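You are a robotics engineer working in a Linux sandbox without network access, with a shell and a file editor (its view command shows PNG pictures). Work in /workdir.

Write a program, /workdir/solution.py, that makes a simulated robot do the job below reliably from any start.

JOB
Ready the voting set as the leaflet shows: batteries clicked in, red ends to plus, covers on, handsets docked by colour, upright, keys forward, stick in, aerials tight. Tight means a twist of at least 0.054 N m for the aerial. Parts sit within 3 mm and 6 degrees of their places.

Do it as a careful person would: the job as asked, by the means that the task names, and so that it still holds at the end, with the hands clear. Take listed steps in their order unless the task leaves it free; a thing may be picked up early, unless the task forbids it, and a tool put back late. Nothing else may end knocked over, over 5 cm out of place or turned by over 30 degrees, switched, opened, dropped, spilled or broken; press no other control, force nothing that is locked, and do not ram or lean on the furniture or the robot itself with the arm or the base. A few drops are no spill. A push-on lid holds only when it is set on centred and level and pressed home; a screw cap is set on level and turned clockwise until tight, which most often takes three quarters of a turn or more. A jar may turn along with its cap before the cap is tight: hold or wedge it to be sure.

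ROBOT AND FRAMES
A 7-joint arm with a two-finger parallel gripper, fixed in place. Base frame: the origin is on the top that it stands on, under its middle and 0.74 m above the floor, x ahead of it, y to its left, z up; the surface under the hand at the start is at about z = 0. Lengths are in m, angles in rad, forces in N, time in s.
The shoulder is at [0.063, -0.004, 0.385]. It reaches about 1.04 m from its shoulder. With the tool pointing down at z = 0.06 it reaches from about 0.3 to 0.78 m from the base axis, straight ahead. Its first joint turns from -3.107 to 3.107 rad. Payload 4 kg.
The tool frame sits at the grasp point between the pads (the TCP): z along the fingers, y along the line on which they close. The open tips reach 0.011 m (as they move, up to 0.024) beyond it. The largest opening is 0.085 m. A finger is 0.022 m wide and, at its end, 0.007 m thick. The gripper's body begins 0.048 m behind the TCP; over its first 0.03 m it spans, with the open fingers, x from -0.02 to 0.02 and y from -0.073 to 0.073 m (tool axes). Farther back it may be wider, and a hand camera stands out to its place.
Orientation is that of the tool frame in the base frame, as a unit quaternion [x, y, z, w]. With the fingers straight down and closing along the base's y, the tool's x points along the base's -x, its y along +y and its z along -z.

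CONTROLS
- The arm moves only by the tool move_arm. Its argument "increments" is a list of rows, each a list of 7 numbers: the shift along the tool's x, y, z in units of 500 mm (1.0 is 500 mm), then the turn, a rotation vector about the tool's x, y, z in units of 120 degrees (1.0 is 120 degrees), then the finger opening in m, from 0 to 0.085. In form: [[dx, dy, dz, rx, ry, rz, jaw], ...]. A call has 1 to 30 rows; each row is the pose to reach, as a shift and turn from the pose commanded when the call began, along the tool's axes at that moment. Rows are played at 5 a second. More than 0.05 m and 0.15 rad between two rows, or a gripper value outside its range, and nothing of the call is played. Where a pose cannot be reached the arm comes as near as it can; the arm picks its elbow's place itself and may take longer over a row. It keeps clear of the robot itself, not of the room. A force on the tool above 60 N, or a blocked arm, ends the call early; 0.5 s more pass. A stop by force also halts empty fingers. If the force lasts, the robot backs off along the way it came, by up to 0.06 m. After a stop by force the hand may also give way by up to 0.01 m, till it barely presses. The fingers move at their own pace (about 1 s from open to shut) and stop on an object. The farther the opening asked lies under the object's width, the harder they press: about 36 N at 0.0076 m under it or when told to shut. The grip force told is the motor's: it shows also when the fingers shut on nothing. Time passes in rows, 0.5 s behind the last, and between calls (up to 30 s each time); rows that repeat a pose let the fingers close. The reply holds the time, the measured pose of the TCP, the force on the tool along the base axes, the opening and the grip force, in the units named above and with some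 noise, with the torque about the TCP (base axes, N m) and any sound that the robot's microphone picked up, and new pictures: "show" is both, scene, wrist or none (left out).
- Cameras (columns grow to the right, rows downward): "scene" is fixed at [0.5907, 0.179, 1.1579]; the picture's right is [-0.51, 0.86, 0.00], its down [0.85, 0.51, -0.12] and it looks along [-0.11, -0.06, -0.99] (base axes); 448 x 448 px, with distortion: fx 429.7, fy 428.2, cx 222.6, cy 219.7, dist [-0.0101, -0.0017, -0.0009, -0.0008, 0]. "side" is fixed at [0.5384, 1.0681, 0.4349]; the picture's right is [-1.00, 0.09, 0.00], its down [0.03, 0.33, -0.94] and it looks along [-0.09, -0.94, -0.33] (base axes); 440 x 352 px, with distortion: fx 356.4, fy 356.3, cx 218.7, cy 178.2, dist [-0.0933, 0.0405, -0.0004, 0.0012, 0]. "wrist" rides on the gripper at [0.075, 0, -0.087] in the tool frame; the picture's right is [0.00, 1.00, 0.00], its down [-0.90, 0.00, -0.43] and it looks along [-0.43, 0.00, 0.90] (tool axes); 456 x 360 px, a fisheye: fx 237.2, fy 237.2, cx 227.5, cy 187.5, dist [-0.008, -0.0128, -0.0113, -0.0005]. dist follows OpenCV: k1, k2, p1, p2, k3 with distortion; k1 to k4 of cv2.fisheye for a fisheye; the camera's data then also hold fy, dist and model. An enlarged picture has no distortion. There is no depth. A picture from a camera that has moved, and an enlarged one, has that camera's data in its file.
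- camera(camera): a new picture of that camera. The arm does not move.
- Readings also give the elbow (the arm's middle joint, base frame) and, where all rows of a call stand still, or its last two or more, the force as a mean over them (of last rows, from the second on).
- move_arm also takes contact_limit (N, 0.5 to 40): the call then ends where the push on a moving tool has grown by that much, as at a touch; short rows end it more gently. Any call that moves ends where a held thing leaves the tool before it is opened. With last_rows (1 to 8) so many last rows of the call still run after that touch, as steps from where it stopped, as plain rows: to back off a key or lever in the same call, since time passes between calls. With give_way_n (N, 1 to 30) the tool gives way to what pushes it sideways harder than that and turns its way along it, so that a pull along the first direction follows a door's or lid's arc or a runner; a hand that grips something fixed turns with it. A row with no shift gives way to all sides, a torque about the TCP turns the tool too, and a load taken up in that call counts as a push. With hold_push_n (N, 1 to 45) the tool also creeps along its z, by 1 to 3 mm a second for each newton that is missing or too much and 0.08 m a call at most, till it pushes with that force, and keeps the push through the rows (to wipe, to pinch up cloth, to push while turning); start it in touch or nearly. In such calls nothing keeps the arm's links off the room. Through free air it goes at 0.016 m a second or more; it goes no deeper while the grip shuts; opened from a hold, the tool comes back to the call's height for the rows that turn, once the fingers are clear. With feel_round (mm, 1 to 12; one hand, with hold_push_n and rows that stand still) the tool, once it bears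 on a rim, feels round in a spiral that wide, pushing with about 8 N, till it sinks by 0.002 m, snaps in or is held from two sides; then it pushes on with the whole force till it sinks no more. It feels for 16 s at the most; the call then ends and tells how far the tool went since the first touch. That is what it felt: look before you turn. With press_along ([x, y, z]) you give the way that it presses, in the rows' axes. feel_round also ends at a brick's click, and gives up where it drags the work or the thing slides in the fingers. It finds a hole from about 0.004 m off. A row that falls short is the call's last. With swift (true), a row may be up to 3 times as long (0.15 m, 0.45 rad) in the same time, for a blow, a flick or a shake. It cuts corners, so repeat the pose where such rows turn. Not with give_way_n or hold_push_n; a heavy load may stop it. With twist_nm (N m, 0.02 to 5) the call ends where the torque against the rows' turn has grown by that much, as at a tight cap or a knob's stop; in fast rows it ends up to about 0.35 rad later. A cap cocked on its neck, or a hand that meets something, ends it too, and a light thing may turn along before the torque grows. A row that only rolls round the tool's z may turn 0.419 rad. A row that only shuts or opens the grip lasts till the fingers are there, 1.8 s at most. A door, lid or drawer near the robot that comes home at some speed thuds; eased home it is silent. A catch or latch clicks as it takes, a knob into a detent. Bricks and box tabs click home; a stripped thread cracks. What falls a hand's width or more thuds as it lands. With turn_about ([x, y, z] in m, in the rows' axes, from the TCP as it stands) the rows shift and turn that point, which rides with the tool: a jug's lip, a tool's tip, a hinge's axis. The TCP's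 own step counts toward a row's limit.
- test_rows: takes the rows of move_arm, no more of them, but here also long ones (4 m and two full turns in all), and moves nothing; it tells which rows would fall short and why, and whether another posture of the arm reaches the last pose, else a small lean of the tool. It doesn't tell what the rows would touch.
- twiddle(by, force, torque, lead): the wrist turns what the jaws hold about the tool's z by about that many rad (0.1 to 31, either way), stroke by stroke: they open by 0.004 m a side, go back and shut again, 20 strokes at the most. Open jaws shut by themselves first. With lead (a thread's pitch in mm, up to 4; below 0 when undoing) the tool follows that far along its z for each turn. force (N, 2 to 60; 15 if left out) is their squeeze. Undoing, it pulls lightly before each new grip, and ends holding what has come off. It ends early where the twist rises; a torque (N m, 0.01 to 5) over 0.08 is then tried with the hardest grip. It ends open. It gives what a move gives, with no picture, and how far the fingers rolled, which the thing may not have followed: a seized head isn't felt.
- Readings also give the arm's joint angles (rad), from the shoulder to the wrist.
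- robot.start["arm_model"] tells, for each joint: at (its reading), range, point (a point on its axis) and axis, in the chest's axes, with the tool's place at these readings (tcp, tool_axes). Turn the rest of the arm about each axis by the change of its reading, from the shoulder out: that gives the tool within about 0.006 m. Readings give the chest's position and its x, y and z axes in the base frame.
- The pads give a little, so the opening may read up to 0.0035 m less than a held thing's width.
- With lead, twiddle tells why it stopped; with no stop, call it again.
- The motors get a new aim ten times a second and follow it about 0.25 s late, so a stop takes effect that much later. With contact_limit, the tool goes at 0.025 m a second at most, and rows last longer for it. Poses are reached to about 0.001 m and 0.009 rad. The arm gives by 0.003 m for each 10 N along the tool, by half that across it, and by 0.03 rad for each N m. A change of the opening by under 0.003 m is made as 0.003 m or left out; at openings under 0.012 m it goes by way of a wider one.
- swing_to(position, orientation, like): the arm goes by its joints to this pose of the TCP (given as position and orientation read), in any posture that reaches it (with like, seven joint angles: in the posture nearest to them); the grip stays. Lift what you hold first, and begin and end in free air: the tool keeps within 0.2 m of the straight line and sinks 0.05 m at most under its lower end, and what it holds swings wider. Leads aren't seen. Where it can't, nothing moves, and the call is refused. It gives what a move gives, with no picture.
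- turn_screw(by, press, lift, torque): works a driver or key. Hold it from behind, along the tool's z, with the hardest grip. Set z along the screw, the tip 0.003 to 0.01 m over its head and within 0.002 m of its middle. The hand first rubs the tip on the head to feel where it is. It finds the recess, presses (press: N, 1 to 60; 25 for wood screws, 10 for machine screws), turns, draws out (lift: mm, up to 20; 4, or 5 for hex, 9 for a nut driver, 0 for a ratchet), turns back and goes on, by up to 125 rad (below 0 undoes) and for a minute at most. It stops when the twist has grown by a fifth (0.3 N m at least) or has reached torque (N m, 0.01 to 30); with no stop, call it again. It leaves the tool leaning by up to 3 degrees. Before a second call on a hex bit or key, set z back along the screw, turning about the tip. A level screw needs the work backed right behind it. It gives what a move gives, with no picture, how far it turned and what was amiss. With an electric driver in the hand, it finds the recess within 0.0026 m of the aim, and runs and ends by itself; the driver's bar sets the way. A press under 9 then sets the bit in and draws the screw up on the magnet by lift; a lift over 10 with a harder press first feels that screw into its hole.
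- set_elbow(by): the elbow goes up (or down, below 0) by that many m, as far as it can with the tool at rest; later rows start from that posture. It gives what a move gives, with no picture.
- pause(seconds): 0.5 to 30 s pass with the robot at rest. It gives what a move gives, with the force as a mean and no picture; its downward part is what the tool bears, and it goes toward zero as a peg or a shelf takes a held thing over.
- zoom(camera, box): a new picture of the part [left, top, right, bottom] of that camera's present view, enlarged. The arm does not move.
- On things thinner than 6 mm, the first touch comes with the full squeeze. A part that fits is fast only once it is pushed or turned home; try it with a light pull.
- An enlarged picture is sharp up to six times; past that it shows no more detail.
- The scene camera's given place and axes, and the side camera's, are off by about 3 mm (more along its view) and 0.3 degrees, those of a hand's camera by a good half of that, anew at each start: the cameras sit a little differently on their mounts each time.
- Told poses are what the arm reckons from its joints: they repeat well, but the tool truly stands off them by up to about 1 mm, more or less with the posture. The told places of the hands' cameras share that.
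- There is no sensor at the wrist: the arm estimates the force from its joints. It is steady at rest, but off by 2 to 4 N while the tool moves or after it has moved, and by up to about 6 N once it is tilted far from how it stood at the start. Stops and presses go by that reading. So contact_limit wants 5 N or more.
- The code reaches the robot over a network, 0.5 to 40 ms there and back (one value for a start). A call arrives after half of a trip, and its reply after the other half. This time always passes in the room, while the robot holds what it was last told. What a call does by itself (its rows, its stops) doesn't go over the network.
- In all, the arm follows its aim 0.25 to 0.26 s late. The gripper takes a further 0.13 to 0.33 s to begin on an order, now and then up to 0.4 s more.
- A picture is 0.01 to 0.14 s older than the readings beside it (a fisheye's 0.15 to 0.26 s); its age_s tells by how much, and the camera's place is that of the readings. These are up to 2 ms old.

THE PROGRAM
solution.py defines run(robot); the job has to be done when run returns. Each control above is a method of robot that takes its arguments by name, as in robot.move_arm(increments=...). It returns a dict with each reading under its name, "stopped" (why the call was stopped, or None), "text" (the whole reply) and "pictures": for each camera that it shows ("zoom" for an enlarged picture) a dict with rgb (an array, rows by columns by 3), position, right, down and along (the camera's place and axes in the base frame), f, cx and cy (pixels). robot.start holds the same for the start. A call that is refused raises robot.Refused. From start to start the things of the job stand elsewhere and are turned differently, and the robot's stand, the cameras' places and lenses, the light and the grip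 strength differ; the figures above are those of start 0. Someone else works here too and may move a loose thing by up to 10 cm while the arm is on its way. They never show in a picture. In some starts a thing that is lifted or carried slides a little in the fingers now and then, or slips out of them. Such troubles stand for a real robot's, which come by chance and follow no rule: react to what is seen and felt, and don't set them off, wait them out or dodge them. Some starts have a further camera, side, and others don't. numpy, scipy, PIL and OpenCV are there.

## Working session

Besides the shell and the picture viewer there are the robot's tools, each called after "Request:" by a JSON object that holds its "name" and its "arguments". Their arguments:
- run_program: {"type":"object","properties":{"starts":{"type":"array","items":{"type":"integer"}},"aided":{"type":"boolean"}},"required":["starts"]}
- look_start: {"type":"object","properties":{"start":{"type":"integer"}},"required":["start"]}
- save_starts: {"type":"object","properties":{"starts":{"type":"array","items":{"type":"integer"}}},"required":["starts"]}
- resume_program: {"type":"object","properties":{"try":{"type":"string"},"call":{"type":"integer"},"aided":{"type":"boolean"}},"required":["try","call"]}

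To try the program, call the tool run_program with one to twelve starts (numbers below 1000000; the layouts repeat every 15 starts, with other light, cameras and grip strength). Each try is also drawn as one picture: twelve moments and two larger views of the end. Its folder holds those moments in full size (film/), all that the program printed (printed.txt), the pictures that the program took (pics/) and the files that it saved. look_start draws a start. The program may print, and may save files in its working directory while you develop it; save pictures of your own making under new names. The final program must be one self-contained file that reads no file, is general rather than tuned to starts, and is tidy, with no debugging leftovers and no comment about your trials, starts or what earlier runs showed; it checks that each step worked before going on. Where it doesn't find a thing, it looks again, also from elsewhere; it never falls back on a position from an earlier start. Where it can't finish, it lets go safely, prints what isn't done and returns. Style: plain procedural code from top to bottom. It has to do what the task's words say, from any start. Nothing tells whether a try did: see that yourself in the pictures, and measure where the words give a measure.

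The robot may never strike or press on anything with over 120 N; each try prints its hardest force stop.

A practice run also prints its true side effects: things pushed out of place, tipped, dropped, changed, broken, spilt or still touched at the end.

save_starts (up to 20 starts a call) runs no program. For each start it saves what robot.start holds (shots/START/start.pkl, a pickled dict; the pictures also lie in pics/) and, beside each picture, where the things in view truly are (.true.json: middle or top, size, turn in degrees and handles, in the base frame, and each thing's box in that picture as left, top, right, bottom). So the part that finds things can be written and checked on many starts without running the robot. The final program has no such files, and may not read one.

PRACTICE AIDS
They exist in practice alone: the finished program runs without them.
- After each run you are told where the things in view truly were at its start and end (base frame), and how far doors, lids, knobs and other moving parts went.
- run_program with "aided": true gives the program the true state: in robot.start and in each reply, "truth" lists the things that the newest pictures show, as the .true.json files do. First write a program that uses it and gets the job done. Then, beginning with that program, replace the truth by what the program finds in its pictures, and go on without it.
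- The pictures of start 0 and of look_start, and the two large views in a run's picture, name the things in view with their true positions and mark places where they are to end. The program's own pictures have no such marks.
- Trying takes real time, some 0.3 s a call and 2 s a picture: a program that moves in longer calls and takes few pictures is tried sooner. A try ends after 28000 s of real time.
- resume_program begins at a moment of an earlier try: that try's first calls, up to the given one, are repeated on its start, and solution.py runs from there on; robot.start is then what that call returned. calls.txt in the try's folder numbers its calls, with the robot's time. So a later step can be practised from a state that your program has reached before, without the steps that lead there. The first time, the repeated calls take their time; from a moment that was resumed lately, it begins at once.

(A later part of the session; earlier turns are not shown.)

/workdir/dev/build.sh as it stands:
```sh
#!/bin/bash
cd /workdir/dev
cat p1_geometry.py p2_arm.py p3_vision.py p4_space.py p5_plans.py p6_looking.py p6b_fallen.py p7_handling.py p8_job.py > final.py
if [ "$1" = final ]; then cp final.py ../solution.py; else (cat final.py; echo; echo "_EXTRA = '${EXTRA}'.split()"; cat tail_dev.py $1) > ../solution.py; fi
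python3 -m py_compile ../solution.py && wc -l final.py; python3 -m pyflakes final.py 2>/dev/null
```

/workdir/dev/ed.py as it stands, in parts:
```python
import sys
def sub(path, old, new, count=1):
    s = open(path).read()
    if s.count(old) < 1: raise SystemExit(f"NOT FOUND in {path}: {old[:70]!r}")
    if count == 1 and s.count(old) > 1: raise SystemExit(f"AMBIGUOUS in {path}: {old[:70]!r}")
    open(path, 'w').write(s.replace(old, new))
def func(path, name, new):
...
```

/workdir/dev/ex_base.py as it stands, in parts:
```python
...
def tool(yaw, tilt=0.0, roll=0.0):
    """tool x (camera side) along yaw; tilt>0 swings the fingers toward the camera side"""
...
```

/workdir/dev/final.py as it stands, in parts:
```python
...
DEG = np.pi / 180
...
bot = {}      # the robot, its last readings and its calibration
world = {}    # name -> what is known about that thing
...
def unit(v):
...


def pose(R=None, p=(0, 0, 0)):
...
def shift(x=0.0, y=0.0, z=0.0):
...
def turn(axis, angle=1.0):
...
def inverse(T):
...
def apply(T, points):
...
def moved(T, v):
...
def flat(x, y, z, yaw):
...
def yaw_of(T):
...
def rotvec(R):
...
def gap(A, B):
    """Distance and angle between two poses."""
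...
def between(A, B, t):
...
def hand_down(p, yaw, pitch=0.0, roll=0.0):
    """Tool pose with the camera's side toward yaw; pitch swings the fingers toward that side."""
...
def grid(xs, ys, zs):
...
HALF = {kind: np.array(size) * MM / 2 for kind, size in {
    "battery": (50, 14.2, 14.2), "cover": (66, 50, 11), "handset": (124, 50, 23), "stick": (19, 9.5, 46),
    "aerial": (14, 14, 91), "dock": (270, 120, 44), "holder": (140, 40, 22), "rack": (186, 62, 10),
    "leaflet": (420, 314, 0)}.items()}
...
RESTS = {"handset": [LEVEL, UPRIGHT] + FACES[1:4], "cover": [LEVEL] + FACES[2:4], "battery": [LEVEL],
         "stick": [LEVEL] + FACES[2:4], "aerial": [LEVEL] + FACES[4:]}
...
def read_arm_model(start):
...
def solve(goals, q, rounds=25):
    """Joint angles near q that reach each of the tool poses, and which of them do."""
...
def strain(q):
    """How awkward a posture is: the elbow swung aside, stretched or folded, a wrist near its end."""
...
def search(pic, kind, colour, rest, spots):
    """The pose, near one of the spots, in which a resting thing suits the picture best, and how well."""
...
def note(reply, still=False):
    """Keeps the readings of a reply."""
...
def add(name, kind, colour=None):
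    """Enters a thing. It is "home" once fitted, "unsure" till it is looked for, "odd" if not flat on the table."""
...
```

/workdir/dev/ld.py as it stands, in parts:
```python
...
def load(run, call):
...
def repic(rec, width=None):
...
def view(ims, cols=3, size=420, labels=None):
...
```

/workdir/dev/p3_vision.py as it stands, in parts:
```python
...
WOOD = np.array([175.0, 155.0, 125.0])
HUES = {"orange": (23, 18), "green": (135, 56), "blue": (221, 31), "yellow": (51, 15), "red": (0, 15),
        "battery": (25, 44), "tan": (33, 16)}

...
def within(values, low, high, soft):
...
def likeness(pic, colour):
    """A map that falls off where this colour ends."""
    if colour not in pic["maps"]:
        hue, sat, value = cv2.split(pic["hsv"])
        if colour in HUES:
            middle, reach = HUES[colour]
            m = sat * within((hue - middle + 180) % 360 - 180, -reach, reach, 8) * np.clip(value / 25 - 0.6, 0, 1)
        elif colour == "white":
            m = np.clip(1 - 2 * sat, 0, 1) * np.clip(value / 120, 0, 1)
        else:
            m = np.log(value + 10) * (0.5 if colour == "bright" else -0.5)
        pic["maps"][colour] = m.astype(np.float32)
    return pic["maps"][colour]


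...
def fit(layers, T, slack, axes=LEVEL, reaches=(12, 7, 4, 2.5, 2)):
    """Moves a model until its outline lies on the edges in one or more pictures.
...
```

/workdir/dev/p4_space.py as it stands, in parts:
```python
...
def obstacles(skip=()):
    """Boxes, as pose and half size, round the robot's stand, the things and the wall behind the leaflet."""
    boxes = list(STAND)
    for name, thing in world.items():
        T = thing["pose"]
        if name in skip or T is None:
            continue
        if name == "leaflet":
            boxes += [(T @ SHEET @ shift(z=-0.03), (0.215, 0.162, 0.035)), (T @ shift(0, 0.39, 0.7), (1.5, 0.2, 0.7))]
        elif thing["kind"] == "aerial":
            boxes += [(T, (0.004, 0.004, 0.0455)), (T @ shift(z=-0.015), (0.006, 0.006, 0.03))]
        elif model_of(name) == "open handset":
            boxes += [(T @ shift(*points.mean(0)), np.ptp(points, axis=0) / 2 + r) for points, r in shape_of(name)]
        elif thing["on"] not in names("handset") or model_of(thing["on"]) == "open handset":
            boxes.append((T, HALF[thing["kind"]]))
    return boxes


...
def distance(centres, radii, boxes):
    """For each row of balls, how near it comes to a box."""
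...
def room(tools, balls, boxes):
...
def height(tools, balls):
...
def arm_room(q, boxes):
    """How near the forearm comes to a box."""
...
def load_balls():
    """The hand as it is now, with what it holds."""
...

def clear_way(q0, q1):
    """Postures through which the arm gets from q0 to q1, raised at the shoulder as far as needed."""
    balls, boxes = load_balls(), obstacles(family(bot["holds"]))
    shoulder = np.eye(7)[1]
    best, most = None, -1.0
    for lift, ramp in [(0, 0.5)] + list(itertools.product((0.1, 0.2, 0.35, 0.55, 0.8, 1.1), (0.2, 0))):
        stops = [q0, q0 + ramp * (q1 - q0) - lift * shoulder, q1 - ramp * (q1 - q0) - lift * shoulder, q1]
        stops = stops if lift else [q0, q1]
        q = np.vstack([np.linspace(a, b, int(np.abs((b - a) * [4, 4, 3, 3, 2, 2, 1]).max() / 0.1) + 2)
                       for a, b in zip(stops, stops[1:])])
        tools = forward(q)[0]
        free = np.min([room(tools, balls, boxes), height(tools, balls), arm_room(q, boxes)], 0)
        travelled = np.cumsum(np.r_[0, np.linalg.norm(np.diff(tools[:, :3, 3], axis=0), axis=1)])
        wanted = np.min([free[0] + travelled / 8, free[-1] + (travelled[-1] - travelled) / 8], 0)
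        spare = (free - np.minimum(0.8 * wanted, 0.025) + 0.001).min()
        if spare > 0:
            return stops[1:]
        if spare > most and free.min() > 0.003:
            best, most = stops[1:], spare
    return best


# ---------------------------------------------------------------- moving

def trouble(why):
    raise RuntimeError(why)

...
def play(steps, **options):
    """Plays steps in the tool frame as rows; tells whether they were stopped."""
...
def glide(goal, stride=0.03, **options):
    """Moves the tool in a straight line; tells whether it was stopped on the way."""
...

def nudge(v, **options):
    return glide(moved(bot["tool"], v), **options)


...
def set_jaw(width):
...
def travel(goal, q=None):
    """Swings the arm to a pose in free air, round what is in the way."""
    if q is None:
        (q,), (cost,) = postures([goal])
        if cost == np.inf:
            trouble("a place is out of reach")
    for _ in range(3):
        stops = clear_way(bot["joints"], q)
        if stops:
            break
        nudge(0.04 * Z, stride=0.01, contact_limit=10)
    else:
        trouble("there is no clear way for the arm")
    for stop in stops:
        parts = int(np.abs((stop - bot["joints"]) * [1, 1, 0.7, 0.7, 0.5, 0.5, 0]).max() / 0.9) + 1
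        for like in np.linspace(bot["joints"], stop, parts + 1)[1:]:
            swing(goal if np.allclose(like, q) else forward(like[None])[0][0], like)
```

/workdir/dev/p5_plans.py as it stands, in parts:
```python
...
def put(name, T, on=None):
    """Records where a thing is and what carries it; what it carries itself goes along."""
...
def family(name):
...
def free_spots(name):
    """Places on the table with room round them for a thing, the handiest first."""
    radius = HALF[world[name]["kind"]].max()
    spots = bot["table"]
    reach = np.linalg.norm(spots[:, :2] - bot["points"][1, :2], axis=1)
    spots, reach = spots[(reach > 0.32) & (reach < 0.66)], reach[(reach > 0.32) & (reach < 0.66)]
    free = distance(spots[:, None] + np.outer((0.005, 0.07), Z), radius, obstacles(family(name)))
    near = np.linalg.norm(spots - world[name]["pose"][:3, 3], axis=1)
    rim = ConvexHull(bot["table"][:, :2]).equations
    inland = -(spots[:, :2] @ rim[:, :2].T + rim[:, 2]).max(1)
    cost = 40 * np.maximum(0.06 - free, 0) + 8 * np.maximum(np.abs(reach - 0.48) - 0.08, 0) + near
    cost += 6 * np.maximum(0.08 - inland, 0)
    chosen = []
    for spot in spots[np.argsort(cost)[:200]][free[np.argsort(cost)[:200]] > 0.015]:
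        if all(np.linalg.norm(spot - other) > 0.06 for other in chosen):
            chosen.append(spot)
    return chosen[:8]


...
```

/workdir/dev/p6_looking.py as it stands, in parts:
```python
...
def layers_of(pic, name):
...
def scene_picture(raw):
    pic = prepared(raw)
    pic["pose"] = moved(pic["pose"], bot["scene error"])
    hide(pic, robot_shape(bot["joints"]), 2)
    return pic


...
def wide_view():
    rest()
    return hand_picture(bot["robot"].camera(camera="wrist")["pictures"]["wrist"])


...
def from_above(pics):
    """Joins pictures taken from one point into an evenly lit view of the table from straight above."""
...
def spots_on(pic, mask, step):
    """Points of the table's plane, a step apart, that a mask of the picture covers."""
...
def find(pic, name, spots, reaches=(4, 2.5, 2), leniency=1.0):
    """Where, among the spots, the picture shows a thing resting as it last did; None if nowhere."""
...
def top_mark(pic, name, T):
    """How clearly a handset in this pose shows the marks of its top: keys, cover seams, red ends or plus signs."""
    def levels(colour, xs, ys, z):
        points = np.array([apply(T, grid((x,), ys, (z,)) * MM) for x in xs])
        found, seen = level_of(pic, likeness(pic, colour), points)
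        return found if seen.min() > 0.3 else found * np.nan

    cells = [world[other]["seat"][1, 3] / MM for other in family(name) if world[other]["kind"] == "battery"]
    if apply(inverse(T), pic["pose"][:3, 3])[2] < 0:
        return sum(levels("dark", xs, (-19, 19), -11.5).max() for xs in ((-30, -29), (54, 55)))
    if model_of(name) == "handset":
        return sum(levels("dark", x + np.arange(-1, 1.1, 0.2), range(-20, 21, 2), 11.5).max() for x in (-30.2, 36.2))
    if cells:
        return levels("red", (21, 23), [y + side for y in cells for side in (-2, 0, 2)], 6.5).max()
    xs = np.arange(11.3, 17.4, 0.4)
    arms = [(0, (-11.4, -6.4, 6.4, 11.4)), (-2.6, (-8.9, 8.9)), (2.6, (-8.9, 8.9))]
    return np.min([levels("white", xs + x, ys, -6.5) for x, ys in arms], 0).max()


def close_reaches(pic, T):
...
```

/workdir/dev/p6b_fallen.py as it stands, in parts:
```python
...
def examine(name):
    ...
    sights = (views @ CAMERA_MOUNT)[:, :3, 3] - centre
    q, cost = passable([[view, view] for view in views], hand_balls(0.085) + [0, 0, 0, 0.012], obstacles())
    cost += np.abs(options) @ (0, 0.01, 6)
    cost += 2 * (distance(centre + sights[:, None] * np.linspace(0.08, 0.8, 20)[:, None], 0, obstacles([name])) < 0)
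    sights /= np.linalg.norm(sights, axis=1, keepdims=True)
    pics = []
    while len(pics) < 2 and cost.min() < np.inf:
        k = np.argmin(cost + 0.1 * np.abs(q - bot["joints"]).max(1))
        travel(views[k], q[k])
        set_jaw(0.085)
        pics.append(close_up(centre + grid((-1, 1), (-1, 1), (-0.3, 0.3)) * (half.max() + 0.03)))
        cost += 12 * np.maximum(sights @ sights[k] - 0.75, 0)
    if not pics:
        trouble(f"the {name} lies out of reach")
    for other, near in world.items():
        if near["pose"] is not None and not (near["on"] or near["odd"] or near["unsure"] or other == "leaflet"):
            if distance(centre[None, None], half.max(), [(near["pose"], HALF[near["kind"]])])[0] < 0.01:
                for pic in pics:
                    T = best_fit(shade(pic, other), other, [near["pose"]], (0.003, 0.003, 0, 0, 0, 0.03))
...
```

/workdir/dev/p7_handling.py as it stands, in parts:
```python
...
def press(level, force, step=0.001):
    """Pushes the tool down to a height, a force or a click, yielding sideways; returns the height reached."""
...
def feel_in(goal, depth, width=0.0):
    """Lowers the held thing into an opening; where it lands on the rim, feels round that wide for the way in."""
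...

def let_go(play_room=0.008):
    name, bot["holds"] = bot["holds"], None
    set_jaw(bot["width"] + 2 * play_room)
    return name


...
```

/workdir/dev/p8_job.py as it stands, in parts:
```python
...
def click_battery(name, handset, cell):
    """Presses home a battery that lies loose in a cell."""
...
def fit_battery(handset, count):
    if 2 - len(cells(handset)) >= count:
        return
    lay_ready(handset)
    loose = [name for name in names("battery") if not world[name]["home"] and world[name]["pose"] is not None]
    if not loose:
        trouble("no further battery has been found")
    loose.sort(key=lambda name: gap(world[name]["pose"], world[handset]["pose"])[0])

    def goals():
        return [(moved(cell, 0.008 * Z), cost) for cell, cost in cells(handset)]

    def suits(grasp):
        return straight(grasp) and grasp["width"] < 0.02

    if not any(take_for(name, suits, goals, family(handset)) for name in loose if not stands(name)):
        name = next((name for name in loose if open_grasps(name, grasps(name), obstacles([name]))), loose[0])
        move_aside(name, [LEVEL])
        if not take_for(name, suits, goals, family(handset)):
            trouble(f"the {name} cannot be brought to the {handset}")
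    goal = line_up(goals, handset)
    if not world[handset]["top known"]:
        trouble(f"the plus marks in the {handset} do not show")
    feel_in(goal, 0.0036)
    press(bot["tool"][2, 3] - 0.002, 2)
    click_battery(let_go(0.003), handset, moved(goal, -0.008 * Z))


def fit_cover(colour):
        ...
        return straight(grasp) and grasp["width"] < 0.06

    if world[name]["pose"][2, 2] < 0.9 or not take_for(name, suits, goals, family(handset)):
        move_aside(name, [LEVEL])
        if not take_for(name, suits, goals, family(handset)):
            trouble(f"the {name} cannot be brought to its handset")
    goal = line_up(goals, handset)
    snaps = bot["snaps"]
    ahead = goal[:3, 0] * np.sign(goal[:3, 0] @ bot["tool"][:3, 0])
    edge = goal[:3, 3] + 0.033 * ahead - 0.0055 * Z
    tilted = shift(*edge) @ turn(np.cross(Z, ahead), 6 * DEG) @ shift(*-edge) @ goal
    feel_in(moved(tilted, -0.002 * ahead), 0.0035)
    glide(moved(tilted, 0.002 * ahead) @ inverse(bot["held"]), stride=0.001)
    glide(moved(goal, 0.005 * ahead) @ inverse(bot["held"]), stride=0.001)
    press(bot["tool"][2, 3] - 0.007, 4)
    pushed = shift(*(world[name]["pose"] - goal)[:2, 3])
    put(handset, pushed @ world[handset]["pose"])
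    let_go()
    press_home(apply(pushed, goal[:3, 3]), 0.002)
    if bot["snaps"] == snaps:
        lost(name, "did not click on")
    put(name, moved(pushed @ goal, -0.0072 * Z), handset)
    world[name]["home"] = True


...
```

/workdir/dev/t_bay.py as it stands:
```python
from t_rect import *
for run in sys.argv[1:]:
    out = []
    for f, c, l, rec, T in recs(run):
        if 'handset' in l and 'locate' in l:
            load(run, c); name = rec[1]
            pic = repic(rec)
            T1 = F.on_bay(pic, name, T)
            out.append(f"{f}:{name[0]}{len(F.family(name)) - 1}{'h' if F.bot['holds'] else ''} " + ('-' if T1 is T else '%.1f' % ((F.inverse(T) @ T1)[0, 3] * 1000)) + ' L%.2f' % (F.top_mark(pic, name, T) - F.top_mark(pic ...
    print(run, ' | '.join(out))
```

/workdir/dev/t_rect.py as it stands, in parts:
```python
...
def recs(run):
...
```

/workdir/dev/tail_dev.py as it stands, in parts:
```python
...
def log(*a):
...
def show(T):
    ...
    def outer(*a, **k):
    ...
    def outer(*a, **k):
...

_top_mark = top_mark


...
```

View /workdir/dev/a.png

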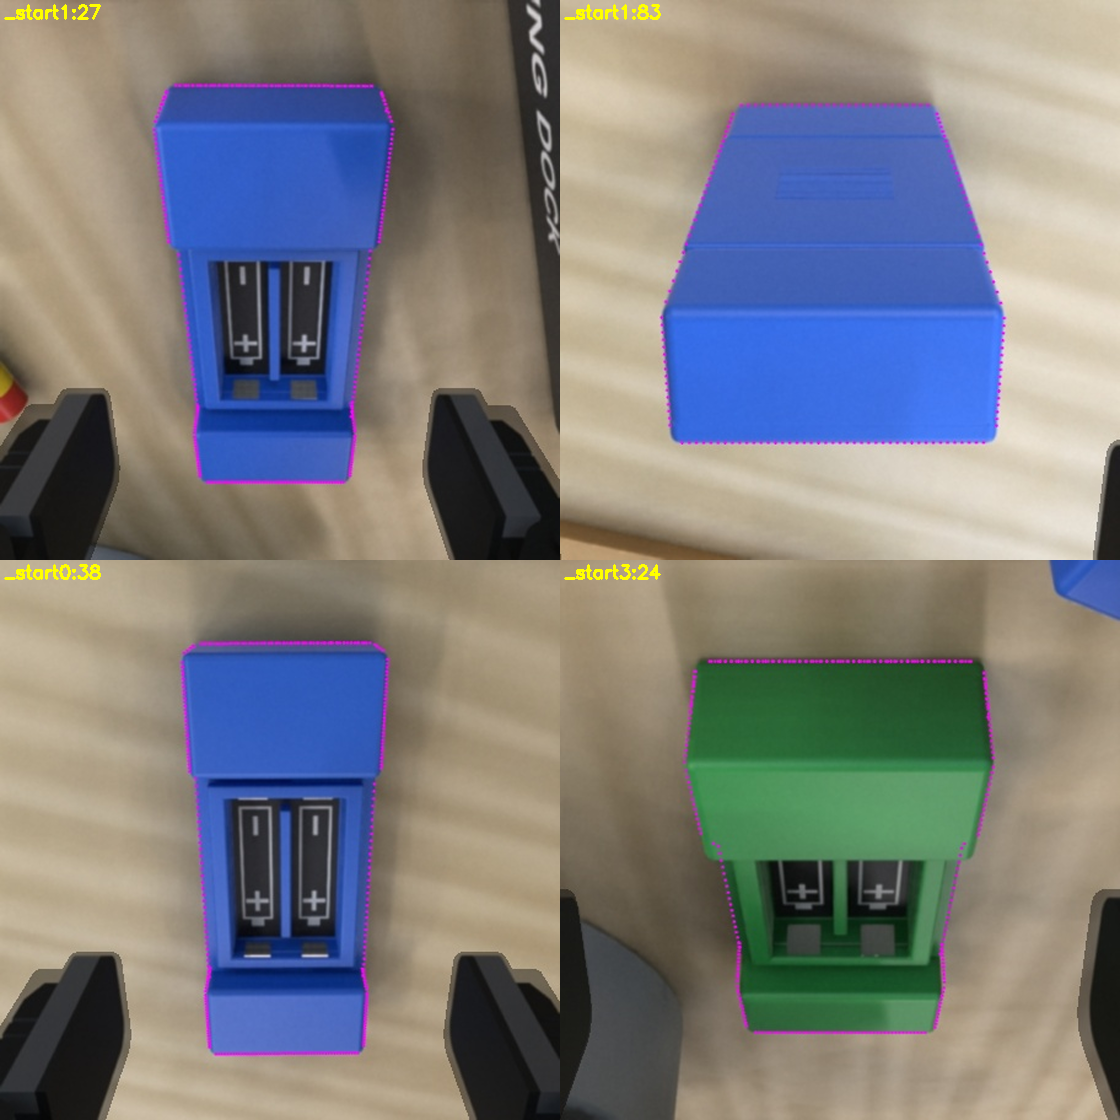

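```bash
cd /workdir/dev; python3 - <<'EOF'
from ed import sub
sub('p6_looking.py', '''levels("white", xs + x, ys, -6.5)''', '''levels("pale", xs + x, ys, -6.5)''')
sub('p6_looking.py', '''    if apply(inverse(T), pic["pose"][:3, 3])[2] < 0:
        return sum(levels''', '''    eye = unit(apply(inverse(T), pic["pose"][:3, 3]))
    if eye[2] < 0:
        return sum(levels''')
sub('p6_looking.py', '''    xs = np.arange(11.3, 17.4, 0.4)
''', '''    if eye[2] < 0.83:
        return np.nan
    xs = np.arange(11.3, 17.4, 0.4)
''')
sub('p3_vision.py', '''        elif colour == "white":
            m = np.clip(1 - 2 * sat, 0, 1) * np.clip(value / 120, 0, 1)
''', '''        elif colour == "battery":
            m = sat * np.clip(value / 25 - 0.6, 0, 1) * within(np.abs((hue + 157) % 360 - 180), 14, 42, 6)
        elif colour == "white":
            m = np.clip(1 - 2 * sat, 0, 1) * np.clip(value / 120, 0, 1)
        elif colour == "pale":
            m = 0.5 * np.log(value * (1 - sat) + 10)
''')
sub('p3_vision.py', '''"red": (0, 15),
        "battery": (25, 44), "tan": (33, 16)}''', '''"red": (0, 15),
        "tan": (33, 16)}''')
EOF
./build.sh; python3 t_bay.py 028_start0 028_start1 028_start3 | sed 's/[0-9]*:[ogb][123]h* [-0-9.]* L[-0-9.nan]* |*//g' | tr -s ' '
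cat > t_reg.py <<'EOF'
from t_rect import *
MM = 0.001
for run in sys.argv[1:]:
    for f, c, l, rec, T in recs(run):
        if 'regard' in l and ('battery' in l or 'aerial' in l or 'stick' in l):
            load(run, c); name = rec[1]; T0 = rec[2]; tool = rec[4]
            pic = repic(rec)
            res = []
            for slack in ((0.0002, 0.0003, 0.003, 0.004, 0.004, 0.004), (0.004, 0.0003, 0.002, 0.004, 0.12, 0.004)):
                T1, share = F.fit(F.layers_of(pic, name), T0, slack, tool, F.close_reaches(pic, T0))
                d = F.inverse(tool) @ T1 @ F.inverse(T0) @ tool
                v = tool[:3, :3].T @ (T1[:3, 3] - T0[:3, 3]) * 1000
                res.append('%5.1f %5.1f %5.1f p%5.1f s%.2f' % (*v, F.rotvec(d)[1] / F.DEG, share))
            print(run[-6:], f, name[:7], l.split('share')[1][:5], '|', ' | '.join(res))
EOF
python3 t_reg.py 028_start0 028_start1 028_start3
```

```text
2193 final.py
028_start0 003:o0 -0.1 L0.54 | 014:o0h -0.2 L0.55 | 018:g0 - Lnan | 030:g0h -0.1 L0.61 | 034:b0 0.1 L0.56 | 038:b0 0.4 L0.16 | 043:b0h 0.4 L0.32
028_start1 003:o0 0.4 L0.58 | 010:o0h 0.4 L0.59 | 019:g0 -0.1 L0.52 | 023:g0h 0.4 L0.57 | 027:b0 0.6 Lnan | 033:b0h 0.3 L-0.48 | 035:b0h 0.3 L0.46 | 037:b0h 0.0 L-0.48 | 039:b0h 0.3 L0.41 | 041:b0h -0.1 L-0.48 | 050:b0h 0.4 L0.45 | 052:b0h -0.1 L0.47 | 083:b3 - L-0.04
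028_start3 003:o0 0.4 L0.62 | 006:o0h 0.4 L0.58 | 011:o0h 0.4 L0.62 | 020:g0 0.3 L0.45 | 024:g0 - Lnan | 028:g0h -0.2 L0.46 | 030:g0h -1.2 L0.61 | 034:b0 0.2 L0.59 | 038:b0h 0.5 L0.41 | 053:g2h - Lnan
start0 005 battery  0.31 |   0.1   0.6   1.4 p -0.0 s0.75 |   0.6   0.6   0.5 p  1.0 s0.71
start0 006 battery  0.64 |   0.0   0.2   0.6 p -0.0 s0.76 |   0.1   0.2   0.6 p -0.0 s0.76
start0 013 battery  0.43 |   0.0   0.3   0.6 p  0.0 s0.45 |  -0.5   0.4   0.9 p  0.8 s0.67
start0 016 battery  0.50 |  -0.0   0.3   0.4 p -0.0 s0.57 |  -1.7   0.4   2.5 p -1.4 s0.77
start0 029 battery  0.90 |   0.1  -0.1   2.8 p -0.0 s0.75 |   0.4  -0.2   2.4 p  0.5 s0.62
start0 032 battery  0.67 |  -0.0  -0.3   0.8 p  0.0 s0.45 |  -0.3  -0.4   1.0 p  0.2 s0.50
start0 040 battery  0.99 |  -0.1  -0.0   0.3 p -0.0 s0.90 |  -0.3  -0.0   0.6 p -1.0 s0.91
start0 042 battery  0.78 |   0.0   0.0   0.9 p  0.0 s0.72 |  -0.2   0.0   0.6 p  1.7 s0.78
start1 009 battery  0.69 |  -0.0   0.0   0.5 p -0.0 s0.70 |  -1.1   0.0   1.3 p  0.9 s0.77
start1 012 battery  0.35 |  -0.0   0.5   2.1 p  0.0 s0.47 |   0.3   0.4   0.9 p  2.8 s0.54
start1 017 battery  0.37 |   0.0   0.6   0.4 p  0.0 s0.44 |   0.3   0.5  -0.5 p  1.9 s0.57
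start1 022 battery  0.69 |   0.0   0.1   0.4 p  0.0 s0.65 |  -0.2   0.1   0.2 p  1.6 s0.71
start1 025 battery  0.61 |   0.0  -0.2   0.7 p  0.0 s0.59 |  -0.8  -0.2   1.0 p  1.5 s0.70
start1 030 battery  0.90 |  -0.2   0.2   0.8 p  0.2 s0.79 |  -0.2   0.2   0.9 p  0.4 s0.85
start1 032 battery  0.88 |  -0.0   0.3  -0.2 p -0.0 s0.64 |  -0.9   0.3   0.4 p  0.7 s0.86
start1 034 battery  0.86 |   0.1  -0.6   1.0 p -0.1 s0.75 |   0.7  -0.7  -0.0 p  1.0 s0.84
start1 036 battery  0.85 |  -0.0   0.6   0.8 p  0.0 s0.82 |  -0.4   0.6   1.4 p -0.8 s0.81
start1 038 battery  0.84 |   0.0  -0.6   1.5 p  0.0 s0.82 |   0.6  -0.5   0.3 p  1.6 s0.77
start1 040 battery  0.81 |   0.0   0.7  -0.3 p -0.0 s0.77 |  -0.3   0.7   0.4 p -1.2 s0.78
start1 042 battery  0.90 |  -0.1  -0.0   0.7 p  0.0 s0.72 |  -0.4  -0.0   1.2 p -0.4 s0.74
start1 049 battery  0.87 |   0.0  -0.2   0.8 p  0.0 s0.63 |  -0.8  -0.2   1.0 p  1.7 s0.87
start1 051 battery  0.79 |   0.0   0.7   0.0 p -0.0 s0.65 |   0.3   0.7   0.1 p -0.9 s0.77
start1 054 battery  0.75 |  -0.0   0.4  -2.8 p  0.0 s0.38 |  -0.8   0.6   0.5 p  2.4 s0.80
start1 056 battery  0.68 |  -0.0  -0.6   1.9 p -0.0 s0.66 |  -1.1  -0.7   2.5 p  2.0 s0.71
start1 089 stick  0.69 |   0.0   0.4   0.4 p  0.0 s0.67 |  -0.0   0.4   0.6 p  0.9 s0.69
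start1 091 stick  0.90 |  -0.0   0.6   1.3 p  0.0 s0.57 |  -0.2   0.6   2.0 p  1.5 s0.90
start1 095 aerial   0.60 |  -0.0   0.3   0.5 p -0.0 s0.61 |   0.3   0.3   0.0 p -0.3 s0.60
start1 099 aerial   0.69 |   0.0   0.1   0.7 p -0.0 s0.34 |  -0.2   0.1   0.2 p -0.8 s0.43
start3 005 battery  0.53 |   0.0   0.6   0.7 p  0.0 s0.59 |  -0.1   0.6   0.2 p  1.9 s0.68
start3 007 battery  0.85 |  -0.1  -0.3  -0.6 p  0.0 s0.93 |  -0.2  -0.3  -0.5 p  0.0 s0.94
start3 010 battery  0.56 |   0.0   0.3   0.4 p  0.0 s0.65 |  -0.5   0.3   0.5 p  1.6 s0.67
start3 013 battery  0.61 |   0.0   0.2   1.1 p -0.0 s0.63 |   0.1   0.2   1.2 p -0.2 s0.66
start3 015 battery  0.91 |   0.0   0.4  -0.1 p -0.0 s0.60 |  -0.6   0.5   1.1 p -1.7 s0.78
start3 018 battery  0.52 |   0.0  -0.3   0.5 p  0.0 s0.44 |  -0.1  -0.2   0.1 p  1.5 s0.51
start3 027 battery  0.82 |  -0.0  -0.4  -0.2 p -0.0 s0.67 |  -1.0  -0.4   0.4 p  1.5 s0.78
start3 029 battery  0.73 |   0.0   0.8   0.2 p  0.0 s0.66 |   0.5   0.8  -0.3 p  0.0 s0.72
start3 032 battery  0.59 |  -0.0   0.7  -0.1 p -0.0 s0.58 |  -1.1   0.7   0.6 p  1.4 s0.67
start3 037 battery  0.71 |  -0.0   0.5  -0.7 p -0.0 s0.62 |  -0.8   0.5  -0.2 p  1.3 s0.68
start3 044 battery  0.60 |  -0.0   0.2   1.2 p  0.0 s0.65 |   0.4   0.2   0.4 p  1.3 s0.64
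```

```bash
cd /workdir/dev; python3 - <<'EOF'
from ld import *
import json
for n in range(15):
    st = pickle.load(open(f'/workdir/shots/{n}/start.pkl','rb'))
    F.bot.clear(); F.world.clear()
    F.bot.update({"holds": None, "snaps": 0, "scene error": np.zeros(3)}); F.note(st); F.read_arm_model(st)
    F.add('leaflet','leaflet','print')
    pic = F.from_above([F.scene_picture(st['pictures']['scene'])])
    T = F.find(pic, 'leaflet', F.spots_on(pic, pic['table'], 0.015))
    if T is None: print(n, None); continue
    P = F.apply(F.inverse(T), F.spots_on(pic, pic['table'], 0.005))
    print(n, 'table in leaflet frame x %.2f %.2f y %.2f %.2f' % (P[:,0].min(), P[:,0].max(), P[:,1].min(), P[:,1].max()), 'base', np.round(F.apply(F.inverse(T), (0,0,0))[:2],2), end=' | ' if n%2==0 else '\n')
EOF
```

```text
0 table in leaflet frame x -0.59 0.76 y -0.56 0.35 base [ 0.33 -0.49] | 1 table in leaflet frame x -0.81 0.45 y -0.68 0.31 base [ 0.06 -0.52]
2 table in leaflet frame x -0.63 0.42 y -0.67 0.32 base [ 0.31 -0.53] | 3 table in leaflet frame x -0.55 0.80 y -0.67 0.35 base [ 0.47 -0.43]
4 table in leaflet frame x -0.69 0.59 y -0.61 0.34 base [-0.49 -0.51] | 5 table in leaflet frame x -0.43 0.64 y -0.74 0.29 base [-0.34 -0.65]
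6 table in leaflet frame x -0.72 0.51 y -0.58 0.28 base [ 0.3  -0.48] | 7 table in leaflet frame x -0.60 0.76 y -0.58 0.34 base [ 0.46 -0.43]
8 table in leaflet frame x -0.60 0.45 y -0.63 0.30 base [ 0.28 -0.54] | 9 table in leaflet frame x -0.68 0.70 y -0.63 0.33 base [ 0.28 -0.55]
10 table in leaflet frame x -0.73 0.62 y -0.61 0.29 base [ 0.15 -0.5 ] | 11 table in leaflet frame x -0.70 0.67 y -0.62 0.31 base [ 0.29 -0.53]
12 table in leaflet frame x -0.56 0.67 y -0.63 0.29 base [ 0.38 -0.43] | 13 table in leaflet frame x -0.77 0.32 y -0.60 0.44 base [ 0.18 -0.44]
14 table in leaflet frame x -0.94 0.29 y -0.38 0.63 base [-0.17 -0.41] | 
```

View /workdir/start0/pics/000_side.png

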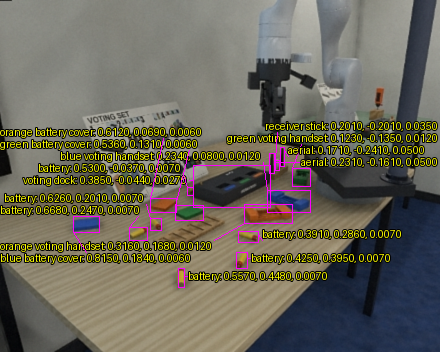

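```bash
cd /workdir/dev; cat > e4.py <<'EOF'
from ed import sub, func
p = 'p4_space.py'
sub(p, 'T @ shift(0, 0.39, 0.7)', 'T @ shift(0, 0.44, 0.7)')
sub(p, '''def clear_way(q0, q1):''', '''def margin(tools, free):
    """The room wanted at each pose of a way; less near its ends, where there may be little."""
    travelled = np.cumsum(np.r_[0, np.linalg.norm(np.diff(tools[:, :3, 3], axis=0), axis=1)])
    wanted = np.minimum(free[0] + travelled / 8, free[-1] + (travelled[-1] - travelled) / 8)
    return np.minimum(0.8 * wanted, 0.025) - 0.001


def inland(points):
    """How far inside the well-covered part of the table the points lie."""
    rim = ConvexHull(bot["table"][:, :2]).equations
    return -(points[:, :2] @ rim[:, :2].T + rim[:, 2]).max(1)


def clear_way(q0, q1):''')
sub(p, '''        travelled = np.cumsum(np.r_[0, np.linalg.norm(np.diff(tools[:, :3, 3], axis=0), axis=1)])
        wanted = np.min([free[0] + travelled / 8, free[-1] + (travelled[-1] - travelled) / 8], 0)
        spare = (free - np.minimum(0.8 * wanted, 0.025) + 0.001).min()
''', '''        spare = (free - margin(tools, free)).min()
''')
sub(p, '''

# ---------------------------------------------------------------- moving
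''', '''

def polar(T):
    """A tool pose as bearing and distance from the shoulder, height, lean (two numbers) and heading."""
    x, y = T[:2, 3] - bot["points"][1, :2]
    local = turn(Z, -np.arctan2(y, x)) @ T
    lean = unit(np.cross(-Z, local[:3, 2])) * np.arccos(min(1, -local[2, 2]))
    return np.array([np.arctan2(y, x), np.hypot(x, y), T[2, 3], *lean[:2], yaw_of(turn(-lean) @ local)])


def from_polar(bearing, reach, z, lean_x, lean_y, heading):
    return (flat(*bot["points"][1, :2], z, bearing) @ shift(reach) @ turn((lean_x, lean_y, 0))
            @ hand_down((0, 0, 0), heading))


def low_way(goal, q):
    """Tool poses that take what is held to a goal low over the table, and round the other things if they can."""
    balls, boxes = load_balls(), obstacles(family(bot["holds"]))
    start, end, t = polar(bot["tool"]), polar(goal), np.linspace(0, 1, 37)
    end[5] += 2 * np.pi * np.round((q[6] - bot["joints"][6] - end[5] + start[5]) / (2 * np.pi))
    ways, costs = [], []
    for bulge in np.arange(-4, 5) * 0.06:
        places = start + np.outer(t, end - start) + np.outer(bulge * np.sin(np.pi * t), np.eye(6)[1])
        tools = np.array([from_polar(*place) for place in places])
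        free = np.minimum(room(tools, balls, boxes), height(tools, balls))
        wanted, lift = margin(tools, free), np.zeros(len(t))
        while np.any(free < wanted) and lift.max() < 0.2:
            i = np.flatnonzero(free < wanted)
            lift[i] += 0.015
            raised = [moved(tools[k], lift[k] * Z) for k in i]
            free[i] = np.minimum(room(raised, balls, boxes), height(raised, balls))
        centres = (tools @ bot["held"])[:, :3, 3]
        steps = np.r_[0, np.linalg.norm(np.diff(centres, axis=0), axis=1)]
        apart = np.abs(np.cumsum(steps) - np.cumsum(steps)[:, None])
        lift = (lift - np.maximum(apart - 0.02, 0)).max(1)
        tools[:, 2, 3] += lift
        over_things = distance((centres * (1, 1, 0) + 0.005 * Z)[:, None], 0.025, boxes) < 0
        risk = 1 + 25 * lift + 2 * over_things + 40 * np.maximum(0.03 - inland(centres), 0)
        ways.append(tools)
        costs.append(steps @ risk if room(tools, balls, boxes).min() > min(0.003, *wanted) else np.inf)
    ways, costs, joints = np.array(ways), np.array(costs), np.tile(bot["joints"], (len(ways), 1))
    for k in range(0, len(t), 3):
        joints, reached = solve(ways[:, k], joints, 12)
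        costs += np.where(reached & (arm_room(joints, boxes) > 0.01), 0.05 * strain(joints), np.inf)
    return [*ways[costs.argmin()], goal] if costs.min() < np.inf else None


# ---------------------------------------------------------------- moving
''')
sub(p, '''def nudge(v, **options):''', '''def follow(way):
    """Moves the tool gently through a row of poses; tells whether it was stopped on the way."""
    way = [bot["tool"]] + way
    time = np.cumsum([0] + [np.max(np.divide(gap(a, b), (0.02, 0.1))) + 1e-6 for a, b in zip(way, way[1:])])
    places = np.interp(np.linspace(0, time[-1], int(time[-1]) + 2)[1:], time, range(len(way)))
    poses = [between(way[int(k)], way[int(np.ceil(k))], k % 1) for k in places]
    return any(play([inverse(bot["tool"]) @ T for T in poses[k:k + 28]]) for k in range(0, len(poses), 28))


def nudge(v, **options):''')
sub(p, '''    """Swings the arm to a pose in free air, round what is in the way."""
''', '''    """Takes the arm to a pose in free air, round what is in the way; a load goes low and slowly."""
''')
sub(p, '''    for _ in range(3):
        stops = clear_way(bot["joints"], q)
''', '''    way = low_way(goal, q) if bot["holds"] else None
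    if way and follow(way):
        trouble("the arm was stopped on its way")
    if way and gap(bot["tool"], goal)[0] < 0.01:
        return
    for _ in range(3):
        stops = clear_way(bot["joints"], q)
''')
p = 'p5_plans.py'
sub(p, '''    near = np.linalg.norm(spots - world[name]["pose"][:3, 3], axis=1)
    rim = ConvexHull(bot["table"][:, :2]).equations
    inland = -(spots[:, :2] @ rim[:, :2].T + rim[:, 2]).max(1)
    cost = 40 * np.maximum(0.06 - free, 0) + 8 * np.maximum(np.abs(reach - 0.48) - 0.08, 0) + near
    cost += 6 * np.maximum(0.08 - inland, 0)
''', '''    loose = [thing["pose"][:3, 3] for other, thing in world.items() if other == name
             or thing["kind"] in RESTS and thing["pose"] is not None and thing["on"] is None]
    cost = 40 * np.maximum(0.06 - free, 0) + 8 * np.maximum(np.abs(reach - 0.48) - 0.08, 0)
    cost += 6 * np.maximum(0.08 - inland(spots), 0) + np.linalg.norm(spots - world[name]["pose"][:3, 3], axis=1)
    cost += 2 * np.linalg.norm(spots[:, None] - loose, axis=2).mean(1)
''')
p = 'p6b_fallen.py'
sub(p, '''        travel(views[k], q[k])
        set_jaw(0.085)
''', '''        if clear_way(bot["joints"], q[k]) is None:
            cost[k] = np.inf
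            continue
        travel(views[k], q[k])
        set_jaw(0.085)
''')
p = 'p7_handling.py'
sub(p, '''def let_go(play_room=0.008):''', '''def tuck_in(goal, ahead):
    """Lowers the held thing into a recess front end first, slides it against the end wall and levels it.

    The light handset is pushed along a little by that; returns how far.
    """
    length, _, thickness = HALF[world[bot["holds"]]["kind"]]
    edge = goal[:3, 3] + length * ahead - thickness * Z
    tilted = shift(*edge) @ turn(np.cross(Z, ahead), 7 * DEG) @ shift(*-edge) @ goal
    feel_in(moved(tilted, -0.0025 * ahead), 0.0035)
    glide(moved(tilted, 0.002 * ahead) @ inverse(bot["held"]), stride=0.001)
    glide(moved(goal, 0.0045 * ahead) @ inverse(bot["held"]), stride=0.001)
    return shift(*(world[bot["holds"]]["pose"] - goal)[:2, 3] - 0.0007 * ahead[:2])


def let_go(play_room=0.008):''')
p = 'p8_job.py'
sub(p, '''    feel_in(goal, 0.0036)
    press(bot["tool"][2, 3] - 0.002, 2)
    click_battery(let_go(0.003), handset, moved(goal, -0.008 * Z))
''', '''    pushed = tuck_in(goal, -goal[:3, 0])
    press(bot["tool"][2, 3] - 0.003, 2)
    put(handset, pushed @ world[handset]["pose"])
    click_battery(let_go(0.003), handset, moved(pushed @ goal, -0.008 * Z))
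''')
sub(p, '''    ahead = goal[:3, 0] * np.sign(goal[:3, 0] @ bot["tool"][:3, 0])
    edge = goal[:3, 3] + 0.033 * ahead - 0.0055 * Z
    tilted = shift(*edge) @ turn(np.cross(Z, ahead), 6 * DEG) @ shift(*-edge) @ goal
    feel_in(moved(tilted, -0.002 * ahead), 0.0035)
    glide(moved(tilted, 0.002 * ahead) @ inverse(bot["held"]), stride=0.001)
    glide(moved(goal, 0.005 * ahead) @ inverse(bot["held"]), stride=0.001)
    press(bot["tool"][2, 3] - 0.007, 4)
    pushed = shift(*(world[name]["pose"] - goal)[:2, 3])
''', '''    pushed = tuck_in(goal, goal[:3, 0] * np.sign(goal[:3, 0] @ bot["tool"][:3, 0]))
    press(bot["tool"][2, 3] - 0.007, 4)
''')
sub('tail_dev.py', '''_top_mark = top_mark
''', '''_low_way = low_way


def low_way(goal, q):
    t0 = time.process_time()
    way = _low_way(goal, q)
    if way is None:
        log("NO LOW WAY", show(bot["tool"]), show(goal))
    else:
        P = np.array(way)[:, :3, 3]
        log("low way len %.2f top %.3f %.1fs" % (np.linalg.norm(np.diff(P, axis=0), axis=1).sum(), P[:, 2].max(), time.process_time() - t0), "q", np.round(q, 2).tolist())
    return way


_follow = follow


def follow(way):
    r = _follow(way)
    log("followed", "miss %.4f" % gap(bot["tool"], way[-1])[0], "q", np.round(bot["joints"], 2).tolist())
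    return r


_top_mark = top_mark
''')
EOF
python3 e4.py; ./build.sh
cat > t_way.py <<'EOF'
from ld import *
import re, time
def lines(run): return open(glob.glob(f'/workdir/runs/{run}*')[0]+'/log.txt').read().split('\n')
tracks = []
for run in sys.argv[1:]:
    L = lines(run); out = []
    for i, l in enumerate(L):
        if 'line_up' in l:
            c0 = int(re.search(r' c(\d+)', l).group(1))
            nxt = next((m for m in L[i+1:i+3] if 'regard' in m), None)
            if not nxt: continue
            c1 = int(re.search(r' c(\d+)', nxt).group(1))
            load(run, c1); goal, q = F.bot['tool'], F.bot['joints']
            load(run, c0)
            t0 = time.time(); way = F.low_way(goal, q)
            if way is None: out.append(f'c{c0} NONE {show(F.bot["tool"])} {show(goal)}'); continue
            P = np.array(way)[:, :3, 3]
            out.append('c%d %s %.2f/%.2f z%.2f %.1fs' % (c0, F.bot['holds'][:3], np.linalg.norm(np.diff(P, axis=0), axis=1).sum(), np.linalg.norm(P[0]-P[-1]), P[:,2].max(), time.time()-t0))
    print(run, ' | '.join(out))
EOF
python3 t_way.py 028_start0 028_start1 028_start3
```

```text
2275 final.py
028_start0 c32 bat 0.15/0.15 z0.10 0.3s | c35 bat 0.00/0.00 z0.10 0.4s | c96 bat 0.00/0.00 z0.09 0.3s | c139 bat 0.00/0.00 z0.09 0.3s | c191 gre 0.28/0.26 z0.17 0.7s | c298 bat 0.87/0.78 z0.52 0.5s | c348 bat 0.93/0.86 z0.38 0.5s | c435 bat 0.32/0.31 z0.26 0.7s | c463 bat 0.72/0.72 z0.29 0.5s
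028_start1 c62 bat 0.00/0.00 z0.09 0.3s | c102 bat 0.37/0.36 z0.10 0.3s | c133 bat 0.00/0.00 z0.09 0.3s | c177 gre 0.61/0.47 z0.32 0.6s | c210 bat 0.00/0.00 z0.09 0.3s | c251 bat 0.14/0.14 z0.09 0.3s | c296 blu 0.41/0.40 z0.12 0.5s | c332 bat 0.42/0.41 z0.13 0.4s | c361 bat 0.77/0.74 z0.30 0.5s | c389 bat 0.00/0.00 z0.10 0.3s | c451 bat 0.00/0.00 z0.09 0.3s | c503 bat 0.58/0.56 z0.26 0.5s | c534 bat 0.78/0.74 z0.30 0.5s | c580 ora 0.00/0.00 z0.08 0.4s | c632 gre 0.00/0.00 z0.08 0.4s | c682 blu 0.12/0.00 z0.08 0.3s | c735 ora 0.21/0.21 z0.13 0.3s | c764 ora 0.08/0.08 z0.16 0.3s | c798 ora 0.00/0.00 z0.18 0.3s | c852 gre 0.05/0.05 z0.12 0.3s | c886 gre 0.17/0.17 z0.20 0.3s | c932 blu 0.12/0.12 z0.19 0.3s | c964 blu 0.00/0.00 z0.18 0.3s | c1010 sti 0.13/0.12 z0.15 0.2s | c1042 sti 0.00/0.00 z0.11 0.2s | c1090 aer 0.34/0.29 z0.23 0.3s | c1133 aer 0.00/0.00 z0.15 0.3s
028_start3 c34 bat 0.00/0.00 z0.09 0.3s | c51 bat 0.36/0.35 z0.13 0.4s | c87 bat 0.00/0.00 z0.09 0.3s | c131 bat 0.00/0.00 z0.09 0.3s | c145 bat 0.00/0.00 z0.07 0.3s | c176 bat 0.00/0.00 z0.09 0.3s | c255 gre 0.36/0.33 z0.12 0.6s | c285 bat 0.00/0.00 z0.09 0.3s | c334 bat 0.00/0.00 z0.09 0.3s | c376 blu 0.49/0.48 z0.23 0.6s | c406 bat 0.00/0.00 z0.09 0.5s | c488 bat 0.00/0.00 z0.09 0.4s | c539 ora 0.82/0.80 z0.34 0.7s | c572 ora 0.43/0.41 z0.14 0.5s | c623 gre 0.00/0.00 z0.08 0.3s | c675 blu 0.00/0.00 z0.08 0.3s
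```

```bash
cd /workdir/dev; cat > t_way.py <<'EOF'
from ld import *
import re, time
def lines(run, f='log.txt'): return open(glob.glob(f'/workdir/runs/{run}*')[0]+'/'+f).read().split('\n')
ims = []
for run in sys.argv[1:]:
    L = lines(run); out = []
    A = {int(l.split()[1][1:]): l for l in lines(run, 'all.txt') if l}
    for i, l in enumerate(L):
        if 'line_up' in l:
            c0 = int(re.search(r' c(\d+)', l).group(1))
            nxt = next((m for m in L[i+1:i+3] if 'regard' in m), None)
            if not nxt: continue
            c1 = int(re.search(r' c(\d+)', nxt).group(1))
            a = A[max(k for k in A if k <= c1)]
            v = np.array(a.split('[')[1].split(']')[0].split(), float)
            goal = F.pose(F.turn(v[3:]*F.DEG)[:3,:3], v[:3]/1000); q = np.array(eval(a.split(' q ')[1]))
            load(run, c0)
            t0 = time.time(); way = F.low_way(goal, q)
            if way is None: out.append(f'c{c0} NONE {show(F.bot["tool"])} {show(goal)}'); continue
            P = np.array(way)[:, :3, 3]
            length = np.linalg.norm(np.diff(P, axis=0), axis=1).sum()
            out.append('c%d %s %.2f/%.2f +%.2f' % (c0, F.bot['holds'][:3], length, np.linalg.norm(P[0]-P[-1]), P[:,2].max() - max(P[0,2], P[-1,2])))
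            if length > 0.6:
                im = np.zeros((440, 440, 3), np.uint8) + 40
                uv = lambda p: np.column_stack([(p[:, 0] + 0.1) * 400, (0.55 - p[:, 1]) * 400]).astype(np.int32)
                cv2.fillConvexPoly(im, cv2.convexHull(uv(F.bot['table'])), (70, 70, 70))
                for T, half in F.obstacles([F.bot['holds']]):
                    if half[0] < 1: cv2.polylines(im, [cv2.convexHull(uv(F.apply(T, F.grid((-1,1),(-1,1),(-1,1)) * half)))], True, (200, 200, 200))
                for u, z in zip(uv(P), P[:, 2]): cv2.circle(im, tuple(map(int, u)), 2, (255, int(np.clip(255 - (z - 0.08) * 2500, 0, 255)), 0), -1)
                ims.append(im)
    print(run, ' | '.join(out))
view(ims[:9], 3, 400)
EOF
python3 t_way.py 028_start0 028_start1 028_start3
```

```text
028_start0 c32 bat 0.15/0.15 +0.00 | c35 bat 0.15/0.14 +0.00 | c96 bat 0.12/0.12 +0.00 | c139 bat 0.22/0.22 +0.00 | c191 gre 0.39/0.25 +0.04 | c298 bat 0.72/0.72 +0.00 | c348 bat 0.90/0.85 +0.01 | c435 bat 0.30/0.29 +0.00 | c463 bat 0.66/0.64 +0.01
028_start1 c62 bat 0.28/0.28 +0.00 | c102 bat 0.37/0.36 +0.00 | c133 bat 0.14/0.14 +0.00 | c177 gre 0.62/0.50 +0.06 | c210 bat 0.28/0.28 +0.00 | c251 bat 0.33/0.33 +0.00 | c296 blu 0.46/0.45 +0.00 | c332 bat 0.52/0.49 +0.01 | c361 bat 0.87/0.80 +0.01 | c389 bat 0.42/0.29 +0.00 | c451 bat 0.44/0.31 +0.00 | c503 bat 0.52/0.46 +0.01 | c534 bat 0.88/0.80 +0.01 | c580 ora 0.32/0.32 +0.00 | c632 gre 0.36/0.36 +0.00 | c682 blu 0.35/0.35 +0.00 | c735 ora 0.23/0.22 +0.01 | c764 ora 0.04/0.04 +0.00 | c798 ora 0.40/0.36 +0.00 | c852 gre 0.05/0.05 +0.00 | c886 gre 0.33/0.32 +0.00 | c932 blu 0.05/0.05 +0.00 | c964 blu 0.41/0.38 +0.00 | c1010 sti 0.13/0.12 +0.00 | c1042 sti 0.29/0.29 +0.00 | c1090 aer 0.41/0.34 +0.00 | c1133 aer 0.27/0.20 +0.00
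028_start3 c34 bat 0.14/0.14 +0.00 | c51 bat 0.43/0.41 +0.02 | c87 bat 0.15/0.15 +0.00 | c131 bat 0.27/0.27 +0.00 | c145 bat 0.20/0.15 +0.00 | c176 bat 0.15/0.15 +0.00 | c255 gre 0.38/0.36 +0.00 | c285 bat 0.16/0.16 +0.00 | c334 bat 0.33/0.32 +0.00 | c376 blu 0.47/0.46 +0.00 | c406 bat 0.17/0.15 +0.00 | c488 bat 0.16/0.12 +0.00 | c539 ora 0.78/0.76 +0.01 | c572 ora 0.49/0.47 +0.00 | c623 gre 0.26/0.25 +0.00 | c675 blu 0.17/0.17 +0.00
```

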